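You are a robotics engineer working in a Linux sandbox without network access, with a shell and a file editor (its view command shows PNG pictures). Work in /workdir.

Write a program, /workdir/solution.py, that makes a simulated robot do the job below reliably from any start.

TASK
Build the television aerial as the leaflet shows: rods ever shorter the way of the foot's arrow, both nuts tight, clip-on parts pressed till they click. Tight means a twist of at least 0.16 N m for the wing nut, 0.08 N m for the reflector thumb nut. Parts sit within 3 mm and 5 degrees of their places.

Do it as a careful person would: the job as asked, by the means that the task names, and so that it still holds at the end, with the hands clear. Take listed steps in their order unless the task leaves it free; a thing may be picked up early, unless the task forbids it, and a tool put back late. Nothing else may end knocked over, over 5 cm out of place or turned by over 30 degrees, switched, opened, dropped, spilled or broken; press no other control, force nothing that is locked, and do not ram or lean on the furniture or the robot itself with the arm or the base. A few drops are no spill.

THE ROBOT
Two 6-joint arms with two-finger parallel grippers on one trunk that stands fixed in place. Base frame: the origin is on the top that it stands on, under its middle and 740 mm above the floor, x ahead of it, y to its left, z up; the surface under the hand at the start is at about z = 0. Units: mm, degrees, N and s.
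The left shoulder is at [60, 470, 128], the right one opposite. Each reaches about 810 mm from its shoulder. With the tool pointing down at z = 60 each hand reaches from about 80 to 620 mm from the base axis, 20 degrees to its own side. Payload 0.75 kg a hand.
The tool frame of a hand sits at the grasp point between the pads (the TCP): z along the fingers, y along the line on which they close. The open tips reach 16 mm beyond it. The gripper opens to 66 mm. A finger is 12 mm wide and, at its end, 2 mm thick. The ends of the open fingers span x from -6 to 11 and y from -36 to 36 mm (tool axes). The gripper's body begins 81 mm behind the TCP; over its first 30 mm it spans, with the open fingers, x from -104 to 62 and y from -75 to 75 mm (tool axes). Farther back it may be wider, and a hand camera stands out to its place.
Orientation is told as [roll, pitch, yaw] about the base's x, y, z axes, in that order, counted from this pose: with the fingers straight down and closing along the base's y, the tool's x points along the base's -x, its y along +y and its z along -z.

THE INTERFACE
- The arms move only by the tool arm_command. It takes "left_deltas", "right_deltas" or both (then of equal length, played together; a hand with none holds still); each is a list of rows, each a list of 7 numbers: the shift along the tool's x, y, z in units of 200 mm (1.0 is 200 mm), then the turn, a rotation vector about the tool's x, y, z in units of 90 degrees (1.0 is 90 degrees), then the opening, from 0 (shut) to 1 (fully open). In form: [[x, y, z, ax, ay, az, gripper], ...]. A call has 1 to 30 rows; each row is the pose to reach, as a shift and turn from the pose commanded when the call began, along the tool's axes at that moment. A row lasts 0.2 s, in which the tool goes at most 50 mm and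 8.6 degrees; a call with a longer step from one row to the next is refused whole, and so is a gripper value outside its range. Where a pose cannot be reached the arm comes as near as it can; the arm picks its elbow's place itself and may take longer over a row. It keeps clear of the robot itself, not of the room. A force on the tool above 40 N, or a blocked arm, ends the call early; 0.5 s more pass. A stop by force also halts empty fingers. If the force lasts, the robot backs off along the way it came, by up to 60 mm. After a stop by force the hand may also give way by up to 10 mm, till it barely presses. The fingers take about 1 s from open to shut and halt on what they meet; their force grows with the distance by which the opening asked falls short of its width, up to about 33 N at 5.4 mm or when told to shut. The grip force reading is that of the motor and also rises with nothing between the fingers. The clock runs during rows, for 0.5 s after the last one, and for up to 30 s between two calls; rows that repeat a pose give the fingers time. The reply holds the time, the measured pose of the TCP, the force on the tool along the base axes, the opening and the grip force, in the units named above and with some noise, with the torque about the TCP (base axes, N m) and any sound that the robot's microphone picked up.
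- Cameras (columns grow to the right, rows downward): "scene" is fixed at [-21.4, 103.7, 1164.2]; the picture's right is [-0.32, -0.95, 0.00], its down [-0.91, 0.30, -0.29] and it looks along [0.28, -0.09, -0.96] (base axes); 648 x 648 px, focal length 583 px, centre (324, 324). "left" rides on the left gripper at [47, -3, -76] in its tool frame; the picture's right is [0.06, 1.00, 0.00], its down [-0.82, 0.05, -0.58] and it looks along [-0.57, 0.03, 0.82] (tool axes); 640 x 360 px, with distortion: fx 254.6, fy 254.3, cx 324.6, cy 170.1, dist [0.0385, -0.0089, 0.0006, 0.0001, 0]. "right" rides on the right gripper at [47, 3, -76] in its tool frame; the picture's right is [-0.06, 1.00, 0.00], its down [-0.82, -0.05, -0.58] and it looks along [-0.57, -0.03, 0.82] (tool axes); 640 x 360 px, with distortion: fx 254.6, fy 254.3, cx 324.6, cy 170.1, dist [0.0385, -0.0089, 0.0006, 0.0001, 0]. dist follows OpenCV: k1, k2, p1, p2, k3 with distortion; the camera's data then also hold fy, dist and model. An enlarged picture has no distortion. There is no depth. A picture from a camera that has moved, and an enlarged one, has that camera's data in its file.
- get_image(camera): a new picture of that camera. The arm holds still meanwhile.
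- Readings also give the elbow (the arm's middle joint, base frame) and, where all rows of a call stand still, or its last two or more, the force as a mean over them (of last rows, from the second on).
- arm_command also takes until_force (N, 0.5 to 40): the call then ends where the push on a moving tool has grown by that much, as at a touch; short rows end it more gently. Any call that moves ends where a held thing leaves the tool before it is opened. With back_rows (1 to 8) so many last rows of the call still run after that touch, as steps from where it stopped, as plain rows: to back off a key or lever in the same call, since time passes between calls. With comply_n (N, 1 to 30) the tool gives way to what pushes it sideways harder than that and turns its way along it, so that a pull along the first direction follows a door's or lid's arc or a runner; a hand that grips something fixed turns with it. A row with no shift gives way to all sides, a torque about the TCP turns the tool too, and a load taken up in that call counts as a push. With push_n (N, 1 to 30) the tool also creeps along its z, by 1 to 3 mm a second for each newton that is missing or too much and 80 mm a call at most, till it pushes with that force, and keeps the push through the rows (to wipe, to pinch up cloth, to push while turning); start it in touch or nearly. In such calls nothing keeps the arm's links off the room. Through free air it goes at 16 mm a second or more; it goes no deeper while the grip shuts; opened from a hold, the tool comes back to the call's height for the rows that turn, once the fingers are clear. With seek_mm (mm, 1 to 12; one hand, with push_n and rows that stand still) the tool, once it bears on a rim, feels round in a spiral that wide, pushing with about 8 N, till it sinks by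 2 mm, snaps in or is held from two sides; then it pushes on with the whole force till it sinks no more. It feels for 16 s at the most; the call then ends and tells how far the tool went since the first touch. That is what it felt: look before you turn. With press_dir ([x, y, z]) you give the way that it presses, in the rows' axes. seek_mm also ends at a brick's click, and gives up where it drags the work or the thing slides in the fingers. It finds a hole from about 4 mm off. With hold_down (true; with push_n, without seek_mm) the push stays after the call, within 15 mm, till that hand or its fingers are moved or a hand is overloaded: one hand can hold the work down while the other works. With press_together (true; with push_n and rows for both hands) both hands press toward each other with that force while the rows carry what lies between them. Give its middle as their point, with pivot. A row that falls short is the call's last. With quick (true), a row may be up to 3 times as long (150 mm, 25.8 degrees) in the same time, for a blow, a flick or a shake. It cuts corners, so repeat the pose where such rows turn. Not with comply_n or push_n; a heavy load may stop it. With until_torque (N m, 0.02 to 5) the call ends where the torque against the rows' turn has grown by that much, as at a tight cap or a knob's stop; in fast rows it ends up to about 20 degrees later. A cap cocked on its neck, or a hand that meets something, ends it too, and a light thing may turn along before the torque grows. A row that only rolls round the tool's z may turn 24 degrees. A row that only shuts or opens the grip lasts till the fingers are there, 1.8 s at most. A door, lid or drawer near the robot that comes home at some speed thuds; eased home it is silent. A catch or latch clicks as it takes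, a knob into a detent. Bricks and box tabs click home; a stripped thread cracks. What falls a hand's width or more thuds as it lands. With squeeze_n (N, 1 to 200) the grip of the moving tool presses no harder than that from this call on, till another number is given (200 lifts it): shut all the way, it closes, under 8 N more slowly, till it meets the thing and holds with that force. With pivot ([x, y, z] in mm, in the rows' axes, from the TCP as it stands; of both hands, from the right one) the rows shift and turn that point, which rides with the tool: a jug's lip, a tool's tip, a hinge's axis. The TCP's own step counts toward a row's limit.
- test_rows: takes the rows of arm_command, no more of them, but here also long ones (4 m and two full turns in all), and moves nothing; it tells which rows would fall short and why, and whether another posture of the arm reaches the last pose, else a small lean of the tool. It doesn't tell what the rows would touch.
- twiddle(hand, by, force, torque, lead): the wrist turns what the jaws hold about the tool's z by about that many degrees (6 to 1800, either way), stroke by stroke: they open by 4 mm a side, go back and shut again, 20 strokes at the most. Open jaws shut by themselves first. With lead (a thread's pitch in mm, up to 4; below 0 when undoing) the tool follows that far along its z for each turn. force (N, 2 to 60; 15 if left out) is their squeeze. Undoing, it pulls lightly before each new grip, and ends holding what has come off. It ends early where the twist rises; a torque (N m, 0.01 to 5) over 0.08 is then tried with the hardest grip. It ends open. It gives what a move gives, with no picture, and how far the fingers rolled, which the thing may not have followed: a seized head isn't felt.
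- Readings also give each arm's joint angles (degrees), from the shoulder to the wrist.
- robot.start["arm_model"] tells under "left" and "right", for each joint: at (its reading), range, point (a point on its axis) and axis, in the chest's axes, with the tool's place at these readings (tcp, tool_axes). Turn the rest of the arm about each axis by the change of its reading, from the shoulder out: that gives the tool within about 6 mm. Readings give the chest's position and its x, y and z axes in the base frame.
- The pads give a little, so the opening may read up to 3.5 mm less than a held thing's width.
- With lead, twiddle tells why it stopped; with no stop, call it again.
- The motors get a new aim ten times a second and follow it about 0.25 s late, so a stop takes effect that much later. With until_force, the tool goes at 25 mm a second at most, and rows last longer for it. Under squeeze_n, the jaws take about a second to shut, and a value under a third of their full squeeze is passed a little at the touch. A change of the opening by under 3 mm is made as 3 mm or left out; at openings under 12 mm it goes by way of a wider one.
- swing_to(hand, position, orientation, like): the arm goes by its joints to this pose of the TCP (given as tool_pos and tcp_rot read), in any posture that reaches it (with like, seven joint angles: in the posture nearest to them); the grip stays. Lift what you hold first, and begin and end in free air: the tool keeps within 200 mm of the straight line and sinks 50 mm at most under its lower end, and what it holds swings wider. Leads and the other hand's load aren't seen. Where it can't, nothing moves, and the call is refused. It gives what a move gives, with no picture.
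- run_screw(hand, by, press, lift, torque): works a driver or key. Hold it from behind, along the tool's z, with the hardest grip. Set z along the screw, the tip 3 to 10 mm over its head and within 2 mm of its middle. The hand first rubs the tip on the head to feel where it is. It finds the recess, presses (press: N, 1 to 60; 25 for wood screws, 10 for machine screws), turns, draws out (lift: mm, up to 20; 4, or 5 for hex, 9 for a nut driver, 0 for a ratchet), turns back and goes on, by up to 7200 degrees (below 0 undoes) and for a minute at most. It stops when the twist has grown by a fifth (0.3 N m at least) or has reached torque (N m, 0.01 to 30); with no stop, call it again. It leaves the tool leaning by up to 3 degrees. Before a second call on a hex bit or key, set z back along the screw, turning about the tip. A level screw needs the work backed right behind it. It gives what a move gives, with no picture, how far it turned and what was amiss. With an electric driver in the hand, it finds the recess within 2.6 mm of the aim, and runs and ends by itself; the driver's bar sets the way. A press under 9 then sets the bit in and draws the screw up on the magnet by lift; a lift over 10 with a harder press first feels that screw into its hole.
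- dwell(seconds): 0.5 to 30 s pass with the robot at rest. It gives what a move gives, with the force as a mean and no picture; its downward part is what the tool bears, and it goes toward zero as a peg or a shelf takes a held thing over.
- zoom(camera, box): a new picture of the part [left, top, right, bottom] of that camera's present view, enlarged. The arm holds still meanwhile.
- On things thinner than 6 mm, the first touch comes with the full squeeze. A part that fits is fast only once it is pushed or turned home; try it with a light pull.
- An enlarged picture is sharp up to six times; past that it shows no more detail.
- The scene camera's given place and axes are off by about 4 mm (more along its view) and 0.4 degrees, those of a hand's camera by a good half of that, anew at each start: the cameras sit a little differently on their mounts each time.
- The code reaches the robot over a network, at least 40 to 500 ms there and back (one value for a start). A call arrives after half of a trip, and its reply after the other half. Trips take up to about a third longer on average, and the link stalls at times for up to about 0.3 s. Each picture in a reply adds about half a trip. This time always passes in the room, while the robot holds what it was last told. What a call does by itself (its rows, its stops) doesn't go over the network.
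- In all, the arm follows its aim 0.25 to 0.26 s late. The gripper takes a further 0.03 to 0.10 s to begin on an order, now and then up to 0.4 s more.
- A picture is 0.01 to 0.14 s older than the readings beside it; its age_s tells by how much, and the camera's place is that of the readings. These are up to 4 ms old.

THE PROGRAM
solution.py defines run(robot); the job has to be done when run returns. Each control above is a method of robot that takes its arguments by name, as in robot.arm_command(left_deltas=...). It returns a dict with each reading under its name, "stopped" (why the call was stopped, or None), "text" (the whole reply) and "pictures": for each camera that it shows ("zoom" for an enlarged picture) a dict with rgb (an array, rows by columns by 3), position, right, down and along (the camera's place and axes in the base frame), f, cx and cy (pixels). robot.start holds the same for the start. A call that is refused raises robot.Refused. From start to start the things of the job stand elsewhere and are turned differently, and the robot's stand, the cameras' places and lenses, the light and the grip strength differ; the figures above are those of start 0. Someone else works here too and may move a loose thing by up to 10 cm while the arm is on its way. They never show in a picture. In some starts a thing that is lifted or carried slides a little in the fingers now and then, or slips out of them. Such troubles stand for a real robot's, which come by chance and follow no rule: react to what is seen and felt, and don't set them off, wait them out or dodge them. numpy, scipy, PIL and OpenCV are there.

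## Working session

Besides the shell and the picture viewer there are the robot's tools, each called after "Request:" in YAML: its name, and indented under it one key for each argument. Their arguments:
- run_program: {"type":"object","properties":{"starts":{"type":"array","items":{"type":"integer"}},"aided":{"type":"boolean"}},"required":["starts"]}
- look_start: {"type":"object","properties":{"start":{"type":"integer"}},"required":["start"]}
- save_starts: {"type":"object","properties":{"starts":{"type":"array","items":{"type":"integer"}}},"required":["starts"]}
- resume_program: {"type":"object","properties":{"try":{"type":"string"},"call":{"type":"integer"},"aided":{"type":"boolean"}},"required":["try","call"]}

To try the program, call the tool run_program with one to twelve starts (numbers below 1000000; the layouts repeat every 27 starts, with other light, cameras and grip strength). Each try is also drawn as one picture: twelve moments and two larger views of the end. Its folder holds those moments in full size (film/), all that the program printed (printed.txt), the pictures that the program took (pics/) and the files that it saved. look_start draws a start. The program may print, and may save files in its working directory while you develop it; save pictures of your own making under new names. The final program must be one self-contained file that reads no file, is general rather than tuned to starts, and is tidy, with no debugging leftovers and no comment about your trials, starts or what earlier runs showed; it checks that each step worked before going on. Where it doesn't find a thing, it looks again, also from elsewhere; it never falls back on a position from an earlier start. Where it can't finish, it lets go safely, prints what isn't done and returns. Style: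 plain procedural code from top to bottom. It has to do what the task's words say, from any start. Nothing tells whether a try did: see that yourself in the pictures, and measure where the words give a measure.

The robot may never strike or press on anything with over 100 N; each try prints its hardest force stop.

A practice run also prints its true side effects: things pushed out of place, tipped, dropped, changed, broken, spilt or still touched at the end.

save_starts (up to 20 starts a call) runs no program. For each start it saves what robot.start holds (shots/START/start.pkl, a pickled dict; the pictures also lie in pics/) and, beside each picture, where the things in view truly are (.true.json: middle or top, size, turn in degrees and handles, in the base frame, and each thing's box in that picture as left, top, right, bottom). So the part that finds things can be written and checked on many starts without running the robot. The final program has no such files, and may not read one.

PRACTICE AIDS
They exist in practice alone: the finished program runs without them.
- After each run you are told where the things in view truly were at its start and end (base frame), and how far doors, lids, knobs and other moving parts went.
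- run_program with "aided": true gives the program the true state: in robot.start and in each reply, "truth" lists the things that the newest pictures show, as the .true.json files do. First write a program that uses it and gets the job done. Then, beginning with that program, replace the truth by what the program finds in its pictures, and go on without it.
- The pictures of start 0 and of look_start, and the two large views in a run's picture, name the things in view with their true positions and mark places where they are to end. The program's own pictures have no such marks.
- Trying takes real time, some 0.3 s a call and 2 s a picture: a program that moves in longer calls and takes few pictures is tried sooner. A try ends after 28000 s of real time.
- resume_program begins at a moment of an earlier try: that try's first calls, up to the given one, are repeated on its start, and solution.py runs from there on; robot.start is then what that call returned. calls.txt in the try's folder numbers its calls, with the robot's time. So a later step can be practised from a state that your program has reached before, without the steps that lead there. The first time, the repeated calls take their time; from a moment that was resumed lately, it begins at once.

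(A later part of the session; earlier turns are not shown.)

```bash
cd /workdir && ls -la . src tools exp && wc -l src/*.py
```

```text
.:
total 148
drwxr-xr-x  9 agent agent  4096 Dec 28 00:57 .
drwxr-xr-x 22 root  root   4096 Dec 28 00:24 ..
-rw-r--r--  1 agent agent 32334 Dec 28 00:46 cal005.pkl
-rw-r--r--  1 agent agent  1949 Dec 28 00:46 dims.json
drwxr-xr-x  2 agent agent  4096 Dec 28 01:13 exp
drwxr-xr-x  2 agent agent  4096 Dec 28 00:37 pics
drwxr-xr-x 27 agent agent  4096 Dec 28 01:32 runs
drwxr-xr-x 22 agent agent  4096 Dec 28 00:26 shots
-rw-r--r--  1 agent agent 72004 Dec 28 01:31 solution.py
drwxr-xr-x  2 agent agent  4096 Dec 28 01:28 src
drwxr-xr-x  3 agent agent  4096 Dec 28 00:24 start0
drwxr-xr-x  2 agent agent  4096 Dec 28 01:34 tools

exp:
total 16
drwxr-xr-x 2 agent agent 4096 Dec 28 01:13 .
drwxr-xr-x 9 agent agent 4096 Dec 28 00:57 ..
-rw-r--r-- 1 agent agent  745 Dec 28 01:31 collect.py
-rw-r--r-- 1 agent agent 2519 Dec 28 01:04 settle.py

src:
total 104
drwxr-xr-x 2 agent agent  4096 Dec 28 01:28 .
drwxr-xr-x 9 agent agent  4096 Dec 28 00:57 ..
-rw-r--r-- 1 agent agent  4261 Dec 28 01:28 00_kin.py
-rw-r--r-- 1 agent agent  4839 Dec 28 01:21 10_solids.py
-rw-r--r-- 1 agent agent  8208 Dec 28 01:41 20_parts.py
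-rw-r--r-- 1 agent agent 11894 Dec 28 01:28 30_vision.py
-rw-r--r-- 1 agent agent  4511 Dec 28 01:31 40_space.py
-rw-r--r-- 1 agent agent 11039 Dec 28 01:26 50_arm.py
-rw-r--r-- 1 agent agent  4610 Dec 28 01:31 60_look.py
-rw-r--r-- 1 agent agent 18788 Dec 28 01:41 70_find.py
-rw-r--r-- 1 agent agent  7418 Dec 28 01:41 75_survey.py

tools:
total 44
drwxr-xr-x 2 agent agent 4096 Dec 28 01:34 .
drwxr-xr-x 9 agent agent 4096 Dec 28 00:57 ..
-rw-r--r-- 1 agent agent 2427 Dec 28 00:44 ba.py
-rw-r--r-- 1 agent agent  523 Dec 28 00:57 build.py
-rw-r--r-- 1 agent agent  716 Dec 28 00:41 dev.py
-rw-r--r-- 1 agent agent 2925 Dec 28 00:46 fit005.py
-rw-r--r-- 1 agent agent 1494 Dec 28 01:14 mock.py
-rw-r--r-- 1 agent agent 1094 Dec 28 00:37 ortho.py
-rw-r--r-- 1 agent agent  732 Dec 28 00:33 sheet.py
-rw-r--r-- 1 agent agent  872 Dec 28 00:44 start1.py
-rw-r--r-- 1 agent agent 2226 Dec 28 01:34 survey.py
  124 src/00_kin.py
   98 src/10_solids.py
  150 src/20_parts.py
  214 src/30_vision.py
   91 src/40_space.py
  256 src/50_arm.py
   93 src/60_look.py
  312 src/70_find.py
  148 src/75_survey.py
 1486 total
```

```bash
cd /workdir && cat src/00_kin.py src/10_solids.py src/20_parts.py && cat dims.json
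```

```text
import itertools
import cv2
import numpy as np
from scipy.optimize import least_squares
from scipy.spatial.transform import Rotation

# ---------------------------------------------------------------- poses (4 x 4, mm)

EX, EY, EZ = np.eye(3)


def unit(v):
    v = np.asarray(v, float)
    return v / max(np.linalg.norm(v), 1e-12)


def rot(axis, degrees):
    return cv2.Rodrigues(unit(axis) * np.radians(degrees))[0]


def rotvec(R):
    return Rotation.from_matrix(R[:3, :3]).as_rotvec()


def pose(p=(0, 0, 0), R=None):
    T = np.eye(4)
    T[:3, 3] = p
    if R is not None:
        T[:3, :3] = R
    return T


def inv(T):
    return pose(-T[:3, :3].T @ T[:3, 3], T[:3, :3].T)


def apply(T, points):
    return np.asarray(points, float) @ T[:3, :3].T + T[:3, 3]


def shifted(T, v):
    return pose(v) @ T


def frame(p, y, z):
    """The pose at p with this z axis and a y axis as near to y as can be."""
    z = unit(z)
    x = unit(np.cross(y, z))
    return pose(p, np.column_stack([x, np.cross(z, x), z]))


def gap(A, B):
    """Distance (mm) and angle (degrees) between two poses."""
    cosine = (np.trace(A[:3, :3].T @ B[:3, :3]) - 1) / 2
    return np.linalg.norm(A[:3, 3] - B[:3, 3]), np.degrees(np.arccos(np.clip(cosine, -1, 1)))


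def between(A, B, t):
    turn = cv2.Rodrigues(t * rotvec(A[:3, :3].T @ B[:3, :3]))[0]
    return pose(A[:3, 3] + t * (B[:3, 3] - A[:3, 3]), A[:3, :3] @ turn)


# ---------------------------------------------------------------- arm kinematics

HANDS = ("left", "right")
OTHER = {"left": "right", "right": "left"}
SIDE = {"left": -1, "right": 1}
SHOULDER = {"left": np.array([60.0, 470.0, 127.8]), "right": np.array([60.0, -470.0, 127.8])}
UPPER_ARM, FOREARM, WRIST_TO_TCP = np.array([60.0, 0.0, 300.0]), 300.0, 199.8
JOINT_RANGE = np.array([[-120, 130], [-70, 68], [22, 165], [-110, 110], [8, 123], [-171, 171]], float)
FINGERS_DOWN = np.diag([-1.0, 1.0, -1.0])


def joint_turn(axis, degrees):
    """Turns about the y (1) or z (2) axis, for any array of angles."""
    i, j = (axis + 1) % 3, (axis + 2) % 3
    T = np.zeros(np.shape(degrees) + (4, 4))
    T[..., 3, 3] = T[..., axis, axis] = 1
    T[..., i, i] = T[..., j, j] = np.cos(np.radians(degrees))
    T[..., j, i] = np.sin(np.radians(degrees))
    T[..., i, j] = -T[..., j, i]
    return T


def links(hand, q):
    """The frames after each of the six joints, and last the tool's (q may hold many postures)."""
    s, q = SIDE[hand], np.asarray(q, float)
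    steps = ((SHOULDER[hand], 2, s), (0, 1, 1), (UPPER_ARM, 1, 1), (EZ * FOREARM, 2, s), (0, 1, 1), (0, 2, s))
    T, out = np.eye(4), []
    for joint, (offset, axis, sign) in enumerate(steps):
        T = T @ pose(offset) @ joint_turn(axis, sign * q[..., joint])
        out.append(T)
    return out + [T @ pose(EZ * WRIST_TO_TCP)]


def posture(hand, T):
    """The elbow-up joint angles that put the tool at T (one pose or many)."""
    w = T[..., :3, 3] - WRIST_TO_TCP * T[..., :3, 2] - SHOULDER[hand]
    upper, reach = np.linalg.norm(UPPER_ARM), np.linalg.norm(w, axis=-1)
    crank = np.degrees(np.arctan2(UPPER_ARM[0], UPPER_ARM[2]))
    bend = np.degrees(np.arccos(np.clip((reach ** 2 - upper ** 2 - FOREARM ** 2) / (2 * upper * FOREARM), -1, 1)))
    rise = np.degrees(np.arccos(np.clip((reach ** 2 + upper ** 2 - FOREARM ** 2) / (2 * upper * reach), -1, 1)))
    q1 = np.degrees(np.arctan2(w[..., 1], w[..., 0]))
    q2 = np.degrees(np.arctan2(np.hypot(w[..., 0], w[..., 1]), w[..., 2])) - rise - crank
    q3 = bend + crank
    W = joint_turn(1, -q2 - q3) @ joint_turn(2, -q1) @ T
    q4 = np.degrees(np.arctan2(W[..., 1, 2], W[..., 0, 2]))
    q5 = np.degrees(np.arccos(np.clip(W[..., 2, 2], -1, 1)))
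    q6 = np.degrees(np.arctan2(W[..., 2, 1], -W[..., 2, 0]))
    return np.stack([SIDE[hand] * q1, q2, q3, SIDE[hand] * q4, q5, SIDE[hand] * q6], -1)


def joint_room(q):
    """How many degrees the posture keeps from the ends of the working range."""
    return np.minimum(q - JOINT_RANGE[:, 0], JOINT_RANGE[:, 1] - q).min(-1)


def tool_pose(position, angles):
    return pose(position, Rotation.from_euler("xyz", angles, degrees=True).as_matrix() @ FINGERS_DOWN)


def tool_angles(T):
    return Rotation.from_matrix(T[:3, :3] @ FINGERS_DOWN).as_euler("xyz", degrees=True)


# ---------------------------------------------------------------- shapes: unions of convex solids

def loft(a, b, colour, smooth=False, caps=True):
    """The convex solid between two polygons with matching corners."""
    a, b = np.array(a, float), np.array(b, float)
    centre, n = np.vstack([a, b]).mean(0), len(a)
    a2, b2 = np.roll(a, -1, 0), np.roll(b, -1, 0)
    normals = np.vstack([np.cross(b2 - a, b - a2), np.cross(a, a2).sum(0), np.cross(b, b2).sum(0)])
    on = np.vstack([(a + b + a2 + b2) / 4, a.mean(0), b.mean(0)])
    normals *= np.sign(np.sum(normals * (on - centre), 1))[:, None] / np.linalg.norm(normals, axis=1)[:, None]
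    edges = [(a[i], b[i], normals[i], normals[(i - 1) % n], smooth) for i in range(n)]
    if caps:
        edges += [(a[i], a2[i], normals[i], normals[n], False) for i in range(n)]
        edges += [(b[i], b2[i], normals[i], normals[n + 1], False) for i in range(n)]
    return {"planes": np.column_stack([normals, np.sum(normals * on, 1)]), "edges": edges,
            "corners": np.vstack([a, b]), "colour": colour, "size": np.linalg.norm(np.vstack([a, b]) - centre, axis=1).max()}


def prism(outline, axis, low, high, colour):
    """An outline in the other two axes, drawn out along axis 0, 1 or 2."""
    return loft(np.insert(np.array(outline, float), axis, low, 1),
                np.insert(np.array(outline, float), axis, high, 1), colour)


def span(size):
    return (-size / 2, size / 2) if np.isscalar(size) else size


def block(x, y, z, colour):
    """A box; each extent is a centred size or a (low, high) pair."""
    (x0, x1), (y0, y1) = span(x), span(y)
    return prism([(x0, y0), (x1, y0), (x1, y1), (x0, y1)], 2, *span(z), colour)


def circle(centre, axis, diameter, sides):
    u = unit(np.cross(axis, EY if abs(unit(axis)[1]) < 0.9 else EX))
    angles = np.arange(sides)[:, None] * 2 * np.pi / sides
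    return np.array(centre) + diameter / 2 * (np.cos(angles) * u + np.sin(angles) * np.cross(unit(axis), u))


def tube(p, q, diameter, colour, end=None, sides=16, caps=True):
    axis = np.subtract(q, p)
    return loft(circle(p, axis, diameter, sides), circle(q, axis, end or diameter, sides), colour, sides > 6, caps)


def post(x, z0, z1, diameter, colour, end=None, sides=20):
    return tube((x, 0, z0), (x, 0, z1), diameter, colour, end, sides)


def mark(outline, normal):
    """A closed line drawn on a face."""
    outline, normal = np.array(outline, float), np.array(normal, float)
    return {"edges": [(p, q, normal, normal, False) for p, q in zip(outline, np.roll(outline, -1, 0))]}


def hole(x, z, diameter, facing=1):
    return mark(circle((x, 0, z), EZ, diameter, 16), EZ * facing)


def mirrored(make):
    return [piece for s in (1, -1) for piece in make(s)]


def depth_outside(shape, points):
    """For each point, about how far it lies outside each solid (below zero: inside)."""
    planes = shape["planes"]
    return np.maximum.reduceat(points @ planes[:, :3].T - planes[:, 3], shape["first"], axis=1)


def make_shape(pieces, step=0.7):
    """Joins solids and marks and samples their edges; seams in a flush face are no edges."""
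    solids = [s for s in pieces if "planes" in s]
    edges = [(*e, s.get("colour")) for s in pieces for e in s["edges"]]
    shape = {"solids": solids, "planes": np.vstack([s["planes"] for s in solids]),
             "first": np.cumsum([0] + [len(s["planes"]) for s in solids[:-1]]),
             "corners": np.vstack([s["corners"] for s in solids])}
    p, q, na, nb, smooth, colour = (np.array(column) for column in zip(*edges))
    counts = np.maximum(1, np.round(np.linalg.norm(q - p, axis=1) / step).astype(int))
    index = np.repeat(np.arange(len(edges)), counts)
    share = np.concatenate([(np.arange(n) + 0.5) / n for n in counts])
    points = p[index] + share[:, None] * (q - p)[index]

    def covered(offsets):
        chunks = np.array_split(points + offsets[index], 1 + len(points) // 2000)
        return np.concatenate([depth_outside(shape, c).min(1) < 0 for c in chunks])

    past_a, past_b = covered(0.1 * na - 0.05 * nb), covered(0.1 * nb - 0.05 * na)
    real = np.where(covered(0.1 * (na + nb)), past_a != past_b, ~past_a & ~past_b)
    index, share, points = index[real], share[real], points[real]
    along = (q - p) / np.linalg.norm(q - p, axis=1)[:, None]
    shape.update(points=points, along=along[index], na=na[index], nb=nb[index], smooth=smooth[index],
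                 colour=colour[index], edge=index, share=share, ends=(p, q))
    shape["probes"] = points[np.unique(np.round(points / 3.0), axis=0, return_index=True)[1]]
    shape["low"], shape["high"] = shape["corners"].min(0), shape["corners"].max(0)
    shape["centre"] = (shape["low"] + shape["high"]) / 2
    shape["radius"] = np.linalg.norm(shape["corners"] - shape["centre"], axis=1).max()
    return shape

# ---------------------------------------------------------------- the kit (x: the way of the arrow, z: up)

RODS = {"red": (200, -55), "orange": (188, 44), "yellow": (176, 84),
        "green": (164, 124), "blue": (152, 164), "white": (140, 202)}  # length, place on the boom
STUD_AT, DIPOLE_AT = -170, -120


def channel(x, width, leg, web, colour, gap=None):
    """An upturned U that straddles the boom; z = 0 is where it lies on the boom."""
    inner, outer = (gap or P('ch_in', 15.6)) / 2, width / 2
    return [block(x, width, (0, web), colour)] + mirrored(lambda s: [prism(
        [(s * inner, 0), (s * outer, 0), (s * outer, -leg), (s * (inner + P('ch_cw', 1.5)), -leg),
         (s * inner, P('ch_ch', 1.5) - leg)], 0, *span(x), colour)])


def walls(x, y, wall, z, colour):
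    return mirrored(lambda s: [block(sorted((s * x / 2, s * (x / 2 - wall))), y, z, colour),
                               block(x - 2 * wall, sorted((s * y / 2, s * (y / 2 - wall))), z, colour)])


def rod_pieces(colour):
    half, height = RODS[colour][0] / 2, P('rod_z', 7.5)
    return channel(14, P('rod_w', 21.6), P('rod_leg', 12.0), P('rod_top', 13.0), colour) + [
        tube((0, -half, height), (0, half, height), P('rod_d', 5.0), "metal", sides=12)]


def foot_pieces():
    top, outer, inner = P('foot_t', 10.0), P('sock_o', 30.6), P('sock_i', 22.6)
    arrow = [(P('ar0', 50.0), -4), (P('ar1', 80.0), -4), (P('ar1', 80.0), -P('ar2', 11.0)), (P('ar3', 100.0), 0),
             (P('ar1', 80.0), P('ar2', 11.0)), (P('ar1', 80.0), 4), (P('ar0', 50.0), 4)]
    across = P('sock_c', 26.6)
    return [block(240, 110, (0, top), "dark"), mark([(x, y, top) for x, y in arrow], EZ)] + mirrored(
        lambda s: [block(sorted((s * inner / 2, s * outer / 2)), across, (top, 40), "black"),
                   block(across, sorted((s * inner / 2, s * outer / 2)), (top, 40), "black")])


def mast_pieces():
    low, seat, rim = P('mast_low', 92.0), P('mast_seat', 96.0), P('mast_rim', 102.0)
    width, inner = P('mast_w', 21.6), P('mast_in', 15.6)
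    return [block(20, 20, (0, low), "metal"), block(64, width, (low, seat), "black"),
            post(0, seat, P('mast_top', 121.0), P('bolt_d', 4.6), "metal", sides=10)] + mirrored(
        lambda s: [block(64, sorted((s * inner / 2, s * width / 2)), (seat, rim), "black")])


def boom_pieces():
    pegs = [P('p0', -120.0), P('p1', -55.0), P('p2', 44.0), P('p3', 84.0), P('p4', 124.0), P('p5', 164.0), P('p6', 202.0)]
    return [block(420, 15, (-15, 0), "metal"), hole(0, 0, P('boom_hole', 6.0)), hole(0, -15, P('boom_hole', 6.0), -1),
            post(P('stud', -170.0), 0, P('stud_h', 9.5), P('stud_d', 3.6), "metal", sides=10)] + [
        post(x, 0, P('peg_h', 2.2), P('peg_d', 3.6), "metal", sides=10) for x in pegs]


def clamp_pieces():
    web = P('cl_web', 3.0)
    return channel(30, P('cl_w', 21.6), P('cl_leg', 8.0), web, "metal") + [
        hole(0, web, P('cl_hole', 6.0)), hole(0, 0, P('cl_hole', 6.0), -1)]


def wing_nut_pieces():
    wing = [(P('w0x', 6.0), P('w0z', 2.0)), (P('w1x', 17.0), P('w1z', 9.0)), (P('w2x', 18.0), P('w2z', 17.0)),
            (P('w3x', 11.0), P('w3z', 17.0)), (P('w4x', 5.0), P('w4z', 9.0))]
    hub = P('hub_h', 9.0)
    return [post(0, 0, hub, P('hub_d', 13.6), "metal"), hole(0, hub, P('w_hole', 5.4)), hole(0, 0, P('w_hole', 5.4), -1)] + mirrored(
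        lambda s: [prism([(s * x, z) for x, z in wing], 1, *span(P('wing_t', 3.0)), "metal")])


def reflector_pieces():
    back, web, width = P('rf_back', -40.0), P('rf_web', 3.0), P('rf_w', 21.6)
    bars = (P('rf_z0', 15.0), P('rf_z1', 48.0), P('rf_z2', 80.0))
    x = P('rf_x', -34.0)
    return channel((back, P('rf_front', 10.0)), width, P('rf_leg', 11.0), web, "black") + [
        block((P('rf_p0', -40.0), P('rf_p1', -28.0)), P('rf_pw', 14.0), (web, P('rf_top', 89.0)), "black"),
        hole(0, web, P('rf_hole', 4.8))] + [
        tube((x, -125, z), (x, 125, z), P('rf_d', 6.0), "metal", sides=12) for z in bars]


def thumb_nut_pieces():
    collar = P('th_c', 4.0)
    return [post(0, 0, collar, P('th_cd', 11.0), "brass"), post(0, collar, P('th_h', 14.0), P('th_d', 15.7), "brass"),
            hole(0, P('th_h', 14.0), P('th_hole', 4.4)), hole(0, 0, P('th_hole', 4.4), -1)]


def dipole_pieces():
    floor, rim, z, x, reach = P('dp_floor', 6.0), P('dp_rim', 24.0), P('dp_z', 11.0), P('dp_x', 11.0), P('dp_r', 102.0)
    bend = [(x * np.cos(a), reach + x * np.sin(a), z) for a in np.radians([0, 45, 90, 135, 180])]
    path = [(x, 22, z)] + bend + [(-x, 22, z)]
    loop = mirrored(lambda s: [tube(np.multiply(p, (1, s, 1)), np.multiply(q, (1, s, 1)), P('dp_d', 6.0), "metal", sides=10,
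                                    caps=False) for p, q in zip(path, path[1:])])
    return (channel(P('dp_l', 30.0), P('dp_w', 21.6), P('dp_leg', 12.0), P('dp_web', 3.0), "black")
            + [block(38, 44, (P('dp_web', 3.0), floor), "black")] + walls(38, 44, P('dp_wall', 3.0), (floor, rim), "black") + loop)


def balun_pieces():
    board, nut, neck = P('bl_t', 1.6), P('bl_hex', 12.0), P('bl_neck', 27.0)
    hexagon = [(P('bl_hd', 6.4) * np.cos(a), P('bl_hd', 6.4) * np.sin(a)) for a in np.radians(np.arange(6) * 60)]
    return [block(P('bl_x', 31.0), P('bl_y', 37.0), (0, board), "board"), prism(hexagon, 2, board, nut, "mixed"),
            post(0, nut, neck, P('bl_d', 9.4), "brass"), post(0, neck, P('bl_top', 31.0), P('bl_d', 9.4), "brass", end=P('bl_e', 4.0))] + mirrored(
        lambda s: [block(P('bl_cx', 12.0), sorted((s * P('bl_c0', 9.5), s * P('bl_c1', 15.0))), (board, P('bl_cz', 5.6)), "mixed")])


def lid_pieces():
    top, skirt = P('ld_top', 3.0), P('ld_skirt', 7.0)
    x, y = P('ld_x', 43.0), P('ld_y', 49.0)
    return [block(x, y, (0, top), "grey"), hole(0, top, P('ld_hole', 10.4)), hole(0, 0, P('ld_hole', 10.4), -1)] + walls(
        x, y, 2, (-skirt, 0), "grey")


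def cap_pieces():
    d, h = P('cap_d', 16.0), P('cap_h', 15.0)
    return [post(0, 0, h, d, "red"), post(0, h, P('cap_top', 17.0), d, "red", end=P('cap_e', 12.0)), hole(0, 0, P('cap_hole', 10.0), -1)]


def finger_pieces(s):
    """One finger, with y = 0 at its pad."""
    def section(z, x0, x1, y0, y1):
        return [(x0, s * y0, z), (x1, s * y0, z), (x1, s * y1, z), (x0, s * y1, z)]

    tip = section(P('f_z', 16.0), P('f_x0', -2.5), P('f_x1', 7.5), P('f_y0', 0.0), P('f_y1', 1.2))
    middle = section(-30, P('g_x0', -19.0), P('g_x1', 21.5), P('g_y0', 4.0), P('g_y1', 19.0))
    knuckle = section(-50, -29, 30, 5.5, 26)
    return [loft(tip, middle, "black"), loft(middle, knuckle, "black"),
            loft(knuckle, section(-81, -25, 25, 7, 27), "black")]


def board_pieces():
    top, w = P('rest_top', 20.0), P('rest_w', 14.0)
    rests = [((P('rk0', 240.0), P('rk1', 445.0)), P('rky', 45.0)), ((P('dr0', -338.0), P('dr1', -302.0)), P('dry', 20.0)),
             ((P('rr0', -423.0), P('rr1', -367.0)), P('dry', 20.0))]
    x, y, a, b, c, h = P('mh_x', -255.0), P('mh_y', -112.0), P('mh_a', 11.0), P('mh_b', 17.0), P('mh_c', 9.0), P('mh_h', 18.0)
    holder = mirrored(lambda s: [block(sorted((x + s * a, x + s * b)), (y - c, y + c), (8, h), "wood"),
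                                 block((x - c, x + c), sorted((y + s * a, y + s * b)), (8, h), "wood")])
    return [block(P('bd_x', 900.0), P('bd_y', 340.0), (0, 8), "mat")] + holder + [
        block(along, (at - w / 2, at + w / 2), (8, top), "wood") for along, at in rests]


def leaflet_pieces():
    """The card on its stand; it faces -y."""
    return [prism([(0, 6), (153, 260), (153, 0), (0, 0)], 0, -210, 210, "white")]


def tray_pieces():
    return [block(P('tr_x', 170.0), P('tr_y', 340.0), (0, 8), "mat")]


PIECES = {"board": board_pieces, "tray": tray_pieces, "leaflet": leaflet_pieces, "foot": foot_pieces, "mast": mast_pieces,
          "boom": boom_pieces, "clamp": clamp_pieces,
          "wing nut": wing_nut_pieces, "reflector": reflector_pieces, "thumb nut": thumb_nut_pieces,
          "dipole": dipole_pieces, "balun": balun_pieces, "lid": lid_pieces, "cap": cap_pieces}
SHAPES = {name: make_shape(pieces(), 2.0 if name in ("board", "tray", "leaflet") else 0.7) for name, pieces in PIECES.items()}
SHAPES.update({colour: make_shape(rod_pieces(colour)) for colour in RODS})
{"g_x1": 18.23317968282601, "g_y0": 2.654287531438574, "f_x0": -1.3878453772433534, "f_x1": 8.73691577519864, "f_y0": -0.36997141009986945, "f_y1": 0.23832275173887774, "g_x0": -14.903472344666934, "g_y1": 19.674459952760696, "rest_top": 20, "rest_w": 14, "rk0": 240, "rk1": 445, "rky": 45, "dr0": -338, "dr1": -302, "dry": 20, "rr0": -423, "rr1": -367, "mh_x": -255, "mh_y": -111.5, "mh_a": 11, "mh_b": 16.6, "mh_c": 9, "mh_h": 18, "bd_x": 899.4, "bd_y": 339.4, "foot_t": 11.7, "sock_o": 30.6, "sock_i": 22.9, "ar0": 50, "ar1": 80, "ar2": 11, "ar3": 100, "sock_c": 26.2, "p0": -120, "p1": -55, "p2": 44, "p3": 84, "p4": 124, "p5": 164, "p6": 202, "boom_hole": 5.5, "stud": -170, "stud_h": 9.3, "stud_d":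 3.8, "peg_h": 2, "peg_d": 3.6, "cl_web": 3, "cl_w": 22, "cl_leg": 8, "ch_in": 15.5, "ch_cw": 1.7, "ch_ch": 1.7, "cl_hole": 5.5, "rf_back": -40, "rf_web": 3.7, "rf_w": 22, "rf_z0": 14, "rf_z1": 47, "rf_z2": 80, "rf_x": -34, "rf_front": 10, "rf_leg": 12, "rf_p0": -40, "rf_p1": -28, "rf_pw": 14.6, "rf_top": 88.5, "rf_hole": 4.4, "rf_d": 5.9, "bl_t": 1.8, "bl_hex": 11.5, "bl_neck": 26.6, "bl_hd": 6.5, "bl_x": 31.2, "bl_y": 37.1, "bl_d": 9.4, "bl_top": 31, "bl_e": 4.2, "bl_cx": 11.7, "bl_c0": 10, "bl_c1": 15.8, "bl_cz": 5.5, "mast_low": 92, "mast_seat": 96, "mast_rim": 102, "mast_w": 22, "mast_in": 15.5, "mast_top": 121, "bolt_d": 4.4, "w0x": 6, "w0z": 1.5, "w1x": 17, "w1z": 8.3, "w2x": 18, "w2z": 16, "w3x": 11, "w3z": 17, "w4x": 5, "w4z": 9, "hub_h": 9, "hub_d": 13.8, "w_hole": 5.6, "wing_t": 3, "rod_z": 8.7, "rod_w": 21.9, "rod_leg": 12, "rod_top": 12.8, "rod_d": 5.7, "th_c": 4, "th_cd": 11, "th_h": 14, "th_d": 16.1, "th_hole": 4.5, "dp_floor": 7, "dp_rim": 24, "dp_z": 11.5, "dp_x": 11, "dp_r": 102, "dp_d": 5.8, "dp_l": 30, "dp_w": 22, "dp_leg": 12, "dp_web": 3.5, "dp_wall": 3, "ld_top": 2.4, "ld_skirt": 7.4, "ld_x": 43.1, "ld_y": 49.1, "ld_hole": 10.3, "cap_d": 16, "cap_h": 14.9, "cap_top": 17, "cap_e": 11.6, "cap_hole": 10.0}
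```

```bash
cd /workdir && cat src/30_vision.py src/40_space.py
```

```text
# ---------------------------------------------------------------- seeing: fit the edges of known shapes to pictures
# A body is a dict with a pose "T" and a "shape"; a camera is a dict with a pose "T".

def camera_pose(picture):
    axes = np.column_stack([picture["right"], picture["down"], picture["along"]])
    return pose(picture["position"], Rotation.from_matrix(axes).as_matrix())


def make_view(picture, camera):
    image = cv2.GaussianBlur(np.asarray(picture["rgb"], np.float32), (0, 0), 0.8)
    slope = np.linalg.norm(image[::3, 2::3][:, :-1] - image[::3, :-2:3][:, :-1], axis=2) / 2
    grain = np.median(slope / (image[::3, 2::3][:, :-1].mean(2) + 30))
    return {"camera": camera, "f": picture["f"], "centre": np.array([picture["cx"], picture["cy"]]) - 0.5,
            "image": image, "size": np.array(image.shape[1::-1]), "faint": max(0.008, 2.0 * grain)}


def project(view, points):
    """Pixels of points that are given in the camera's frame."""
    return view["centre"] + view["f"] * points[..., :2] / np.maximum(points[..., 2:], 1e-3)


def hidden(points, eye, body, grow):
    """Which of the points (room frame) the body hides from the eye."""
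    back = inv(body["T"])
    points, eye, shape = apply(back, points), apply(back, eye), body["shape"]
    rays = points - eye
    share = np.clip((shape["centre"] - eye) @ rays.T / np.sum(rays * rays, 1), 0, 1)
    near = np.linalg.norm(eye + share[:, None] * rays - shape["centre"], axis=1) < shape["radius"] + grow + 1
    out = np.zeros(len(points), bool)
    if near.any():
        normals, offsets = shape["planes"][:, :3].astype(np.float32), (shape["planes"][:, 3] + grow).astype(np.float32)
        start = points[near].astype(np.float32) @ normals.T - offsets
        fall = start - (normals @ eye.astype(np.float32) - offsets)
        cross = start / np.where(np.abs(fall) < 1e-6, np.float32(1e-6), fall)
        enter = np.maximum.reduceat(np.where(fall >= 0, cross, np.float32(0)), shape["first"], axis=1)
        leave = np.minimum.reduceat(np.where(fall < 0, cross, np.float32(1)), shape["first"], axis=1)
        out[near] = np.any(np.minimum(leave, 1) > np.maximum(enter, 0), axis=1)
    return out


def blind(view):
    """The parts of the robot that hide things in the view; some of them ride with the camera."""
    return [dict(body, T=view["camera"]["T"] @ body["T"]) if "rides" in body else body for body in view.get("blind", ())]


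def outline(view, body, others=(), most=300, border=4):
    """The body's visible edge samples: their indices, pixels, normals in the picture and depths."""
    shape = body["shape"]
    M = inv(view["camera"]["T"]) @ body["T"]
    eye = inv(M)[:3, 3]
    rays = eye - shape["points"]
    fa, fb = np.einsum("ij,ij->i", rays, shape["na"]) > 0, np.einsum("ij,ij->i", rays, shape["nb"]) > 0
    index = np.flatnonzero(np.where(shape["smooth"], fa != fb, fa | fb))
    local = apply(M, shape["points"][index])
    pixels = project(view, local)
    tangents = project(view, local + 0.1 * shape["along"][index] @ M[:3, :3].T) - pixels
    length = np.linalg.norm(tangents, axis=1)
    keep = (local[:, 2] > 20) & np.all((pixels > border) & (pixels < view["size"] - 1 - border), 1)
    keep = np.flatnonzero(keep & (length * local[:, 2] > 0.025 * view["f"]))
    keep = keep[::1 + len(keep) // (2 * most)]
    points, eye = apply(body["T"], shape["points"][index[keep]]), view["camera"]["T"][:3, 3]
    free = ~hidden(points, eye, body, -0.06)
    for other in [*others, *blind(view)]:
        if other is not body and free.any():
            free[free] = ~hidden(points[free], eye, other, other.get("halo", -0.3))
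    keep = keep[free]
    keep = keep[np.unique(np.linspace(0, len(keep) - 1, min(most, len(keep))).astype(int))]
    normals = tangents[keep, ::-1] * [1, -1] / length[keep, None]
    return index[keep], pixels[keep], normals, local[keep, 2]


def edges_across(view, pixels, normals, reach):
    """The four strongest edges along each normal: their offsets and strengths (0 to 1)."""
    steps = np.arange(-reach - 2, reach + 3, dtype=np.float32)
    aside = np.array([-2.5, 0, 2.5])[None, :, None, None] * (normals[:, ::-1] * [1, -1])[:, None, None, :]
    grid = pixels[:, None, None, :] + aside + steps[None, None, :, None] * normals[:, None, None, :]
    profile = cv2.remap(view["image"], grid.reshape(-1, len(steps), 2).astype(np.float32), None, cv2.INTER_LINEAR,
                        borderMode=cv2.BORDER_REPLICATE).reshape(len(pixels), 3, len(steps), 3).mean(1)
    slope = np.linalg.norm(profile[:, 2:] - profile[:, :-2], axis=2) / 2
    before, here, after = slope[:, :-2], slope[:, 1:-1], slope[:, 2:]
    contrast = np.where((here >= before) & (here > after), here / (profile[:, 2:-2].mean(2) + 30), 0)
    offsets = steps[2:-2] + (after - before) / np.maximum(2 * (2 * here - before - after), 1e-6)
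    best = np.argsort(-contrast, axis=1)[:, :4]
    contrast = np.take_along_axis(contrast, best, 1)
    strength = contrast ** 2 / (contrast ** 2 + (2 * view["faint"]) ** 2)
    return np.take_along_axis(offsets, best, 1), strength * (0.5 + 0.5 * contrast / (contrast[:, :1] + 1e-6))


def edge_maps(view, shrink):
    """For eight directions, how near each pixel of the shrunk picture is to an edge with that normal."""
    if ("edges", shrink) not in view:
        image = cv2.resize(view["image"], None, fx=1 / shrink, fy=1 / shrink, interpolation=cv2.INTER_AREA)
        level = 8 * (cv2.blur(image, (3, 3)).mean(2) + 30)
        gx, gy = cv2.Sobel(image, cv2.CV_32F, 1, 0), cv2.Sobel(image, cv2.CV_32F, 0, 1)
        c, s = (gx * gx - gy * gy).sum(2) / level ** 2, 2 * (gx * gy).sum(2) / level ** 2
        power = np.hypot(c, s) + 1e-9
        strength = power / (power + (2.5 * view["faint"] * shrink ** 0.5) ** 2)
        strength *= power / cv2.dilate(power, np.ones((3, 3)))
        maps = []
        for angle in np.arange(8) * np.pi / 4:
            response = strength * np.maximum((c * float(np.cos(angle)) + s * float(np.sin(angle))) / power, 0) ** 2
            near = np.maximum(response, 0.8 * cv2.dilate(response, np.ones((3, 3))))
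            maps.append(np.maximum(near, 0.45 * cv2.dilate(response, np.ones((5, 5)))))
        view["edges", shrink] = np.array(maps, np.float32)
    return view["edges", shrink]


def slide_scores(maps, layers, pixels, reach, size):
    """The mean of the maps under the pixels, for every shift of up to reach pixels."""
    total = np.zeros((2 * reach + 1, 2 * reach + 1), np.float32)
    width, height = map(int, size)
    for layer, (u, v) in zip(layers.tolist(), np.round(pixels).astype(int).tolist()):
        u0, v0, u1, v1 = max(u - reach, 0), max(v - reach, 0), min(u + reach + 1, width), min(v + reach + 1, height)
        if u1 > u0 and v1 > v0:
            total[v0 - v + reach:v1 - v + reach, u0 - u + reach:u1 - u + reach] += maps[layer][v0:v1, u0:u1]
    return total / max(len(pixels), 1)


def directions(normals):
    return np.round(np.arctan2(normals[:, 1], normals[:, 0]) * 8 / np.pi).astype(int) % 8


def best_shift(view, pixels, normals, reach):
    """The shift of up to reach pixels that lays the samples on edges best."""
    shrink = 2 if reach < 40 else 3 if reach < 90 else 4
    small = int(reach / shrink) + 1
    maps = edge_maps(view, shrink)
    scores = slide_scores(maps, directions(normals), (pixels + 0.5) / shrink - 0.5, small, maps.shape[:0:-1])
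    steps = np.arange(-small, small + 1)
    scores -= 0.06 * np.hypot(*np.meshgrid(steps, steps)) / small
    v, u = np.unravel_index(np.argmax(scores), scores.shape)
    return np.array([steps[u], steps[v]]) * shrink


def cross_matrix(v):
    return np.array([[0, -v[2], v[1]], [v[2], 0, -v[0]], [-v[1], v[0], 0]])


def tie(a, b, mm, degrees, relative=None):
    """What is known beforehand: b stays at its pose relative to a (or to the room) within so much."""
    if relative is None:
        relative = b["T"].copy() if a is None else inv(a["T"]) @ b["T"]
    return a, b, relative, 1 / np.concatenate([np.broadcast_to(mm, 3), np.radians(np.broadcast_to(degrees, 3))])


def solve_poses(matches, ties, free, blur):
    """One Gauss-Newton step on the free poses; edges count by how near they are, on the scale blur."""
    slot = {id(node): slice(6 * i, 6 * i + 6) for i, node in enumerate(free)}
    H, g = 1e-9 * np.eye(6 * len(free)), np.zeros(6 * len(free))

    def add(terms, residual, weight):
        terms = [(slot[id(node)], J) for node, J in terms if id(node) in slot]
        for rows, J in terms:
            g[rows] += J.T @ (weight * residual)
            for columns, K in terms:
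                H[rows, columns] += J.T @ (weight[:, None] * K)

    for m in matches:
        view, body, normals = m["view"], m["body"], m["normals"]
        M = inv(view["camera"]["T"]) @ body["T"]
        local = apply(M, m["points"])
        scale = view["f"] / local[:, 2]
        miss = np.sum(project(view, local) * normals, 1)[:, None] - m["at"]
        sigma = np.hypot(0.6, 0.08 * scale)
        off = miss if m["guide"] is None else m["guide"][:, None] - m["at"]
        odds = m["strength"] * np.exp(-0.5 * (off / np.maximum(sigma, blur * m["reach"])[:, None]) ** 2)
        residual = np.sum(odds * miss, 1) / (odds.sum(1) + 1e-9)
        m.update(guide=None, weight=odds.sum(1) / (odds.sum(1) + 0.15), residual=residual, sigma=sigma)
        G = scale[:, None] * np.column_stack([normals, -np.sum(normals * local[:, :2], 1) / local[:, 2]])
        B = G @ M[:3, :3]
        weight = m["weight"] / (9 * np.maximum(sigma, 0.5 * blur * m["reach"]) ** 2)
        add([(body, np.hstack([B, np.cross(m["points"], B)])), (view["camera"], np.hstack([-G, np.cross(G, local)]))],
            residual, weight)
        m["terms"] = (B, G, local, weight)
    for a, b, relative, stiffness in ties:
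        error = inv(relative if a is None else a["T"] @ relative) @ b["T"]
        back = inv(relative)
        R = back[:3, :3]
        lever = np.block([[R, cross_matrix(back[:3, 3]) @ R], [np.zeros((3, 3)), R]])
        add([(b, np.eye(6)), (a, -lever)], np.concatenate([error[:3, 3], rotvec(error)]), stiffness ** 2)
    step = -np.linalg.solve(H, g)
    for node in free:
        d = step[slot[id(node)]]
        node["T"] = node["T"] @ pose(d[:3], cv2.Rodrigues(d[3:])[0])
    return H


def fit(views, bodies, free, ties, others=(), search=0.0, rounds=(10, 5, 3), most=300):
    """Moves the free bodies and cameras till the bodies' edges lie on the pictures' edges.

    With search (mm), each body is first slid over each picture by up to that much.
    Notes in each body which share of its edges was "matched", out of how many "seen"."""
    others = list(others) + [b for b in bodies if not any(b is o for o in others)]
    for turn, reach in enumerate(rounds):
        matches = []
        for view, body in itertools.product(views, bodies):
            index, pixels, normals, depths = outline(view, body, others, most)
            if len(index) < 8:
                continue
            if search and turn == 0:
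                pixels = pixels + best_shift(view, pixels, normals, search * view["f"] / np.median(depths))
            offsets, strength = edges_across(view, pixels, normals, reach)
            guide = np.sum(pixels * normals, 1)
            matches.append({"view": view, "body": body, "points": body["shape"]["points"][index], "index": index,
                            "normals": normals, "at": guide[:, None] + offsets, "strength": strength,
                            "guide": guide, "reach": reach})
        for blur in (0.5, 0.4, 0.3, 0.2):
            information = solve_poses(matches, ties, free, blur)
    for body in bodies:
        weights = np.concatenate([m["weight"] for m in matches if m["body"] is body] + [[]])
        body["seen"], body["matched"] = len(weights), np.mean(weights > 0.5) if len(weights) else 0.0
    return information, matches



# ---------------------------------------------------------------- the room, and what would touch what

WORLD = {}                             # name -> body, for all that stands on the bench
ARM = {hand: {} for hand in HANDS}     # what is known of each arm
FINGERS = {s: make_shape(finger_pieces(s)) for s in (1, -1)}
FINGERTIPS = {s: make_shape(finger_pieces(s)[:1]) for s in (1, -1)}
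PALM = make_shape([block(46, 152, (-108, -70), "black"), block((20, 57), 26, (-88, -66), "black"),
                   block((-105, -20), 54, (-132, -90), "black"), post(0, -235, -105, 76, "black", sides=8)], 5.0)
UPPER_LINK = make_shape([tube((0, 0, 60), (0, 0, 300), 84, "black", sides=8),
                         tube((-20, 0, 300), (100, 0, 300), 100, "black", sides=8)], 15.0)
LOWER_LINK = make_shape([tube((0, 0, 0), (0, 0, 215), 70, "black", sides=8)], 10.0)
ARM_BASE = make_shape([post(0, 0, 14, 220, "black", sides=8), post(0, 14, 80, 144, "black", sides=8),
                       post(0, 80, 165, 130, "black", sides=8), block((-195, -60), 105, (0, 78), "black")], 5.0)
TRUNK = make_shape([post(0, 0, 55, 115, "black", sides=8), tube((0, 0, 30), (-150, 0, 760), 70, "black", sides=8)], 10.0)
WALLS = make_shape([block((-900, -835), (-700, 500), (0, 900), "white"), block(1800, (440, 500), (0, 900), "white")], 100.0)


def body_at(T, shape, **more):
    return {"T": T, "shape": shape, **more}


def robot_stands():
    stands = {hand: small_pose(ARM[hand]["model"][9:15]) for hand in HANDS}
    return [body_at(stands["left"], TRUNK)] + [body_at(T @ pose(SHOULDER[hand] * [1, 1, 0]), ARM_BASE) for hand, T in stands.items()]


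def fixtures():
    """What stands in the way besides the things on the bench."""
    return robot_stands() + ([body_at(WORLD["board"]["T"], WALLS)] if "board" in WORLD else [])


def finger_bodies(T, width, shapes=FINGERS):
    return [body_at(T @ pose(EY * s * width / 2), shape) for s, shape in shapes.items()]


def link_bodies(hand, q):
    model = ARM[hand]["model"]
    stand, frames = small_pose(model[9:15]), links(hand, q + joint_errors(model, q))
    return [body_at(stand @ frames[1], UPPER_LINK), body_at(stand @ frames[2], LOWER_LINK)]


def arm_bodies(hand):
    """The arm as it stands now, without what it holds."""
    arm = ARM[hand]
    return finger_bodies(arm["T"], arm["width"]) + [body_at(arm["T"], PALM)] + link_bodies(hand, arm["q"])


def standing(*but):
    """The things on the bench that no hand holds, but for the named ones."""
    held = [arm["held"] for arm in ARM.values()]
    return [body for name, body in WORLD.items() if name not in but and name not in held]


def middle(body):
    return apply(body["T"], body["shape"]["centre"])


def lowest(body):
    return (body["shape"]["corners"] @ body["T"][2, :3]).min() + body["T"][2, 3]


def clearance(movers, obstacles, enough):
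    """The least gap between the two lists of bodies (below zero: overlap), told up to enough."""
    least = enough
    if not obstacles:
        return least
    centres = np.array([middle(b) for b in obstacles])
    radii = np.array([b["shape"]["radius"] for b in obstacles])
    for mover in movers:
        apart = np.linalg.norm(centres - middle(mover), axis=1) - radii - mover["shape"]["radius"]
        for i in np.flatnonzero(apart < enough):
            for a, b in ((mover, obstacles[i]), (obstacles[i], mover)):
                shape, reach = b["shape"], max(least, 0)
                points = apply(inv(b["T"]) @ a["T"], a["shape"]["probes"])
                points = points[np.all((points > shape["low"] - reach) & (points < shape["high"] + reach), 1)]
                if len(points):
                    least = min(least, depth_outside(shape, points).min())
    return least


def hand_fits(hand, T, width, obstacles, margin, bulk=None):
    """Whether the fingers at T keep the margin, and the rest of the arm a wider one."""
    bulk = margin + 6 if bulk is None else bulk
    q = joints_for(hand, T)
    fingers, palm, (upper, lower) = finger_bodies(T, width), body_at(T, PALM), link_bodies(hand, q)
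    return (joint_room(q) > 0 and min(map(lowest, fingers)) > min(margin, 0.8) and lowest(palm) > bulk
            and clearance(fingers, obstacles, margin) >= margin and clearance([palm], obstacles, bulk) >= bulk
            and clearance([upper, lower], [b for b in obstacles if b["shape"] is not ARM_BASE], bulk) >= bulk
            and (q[4] < 60 or clearance([palm], [lower], 5) >= 5) and (q[2] < 130 or clearance([palm], [upper], 5) >= 5))
```

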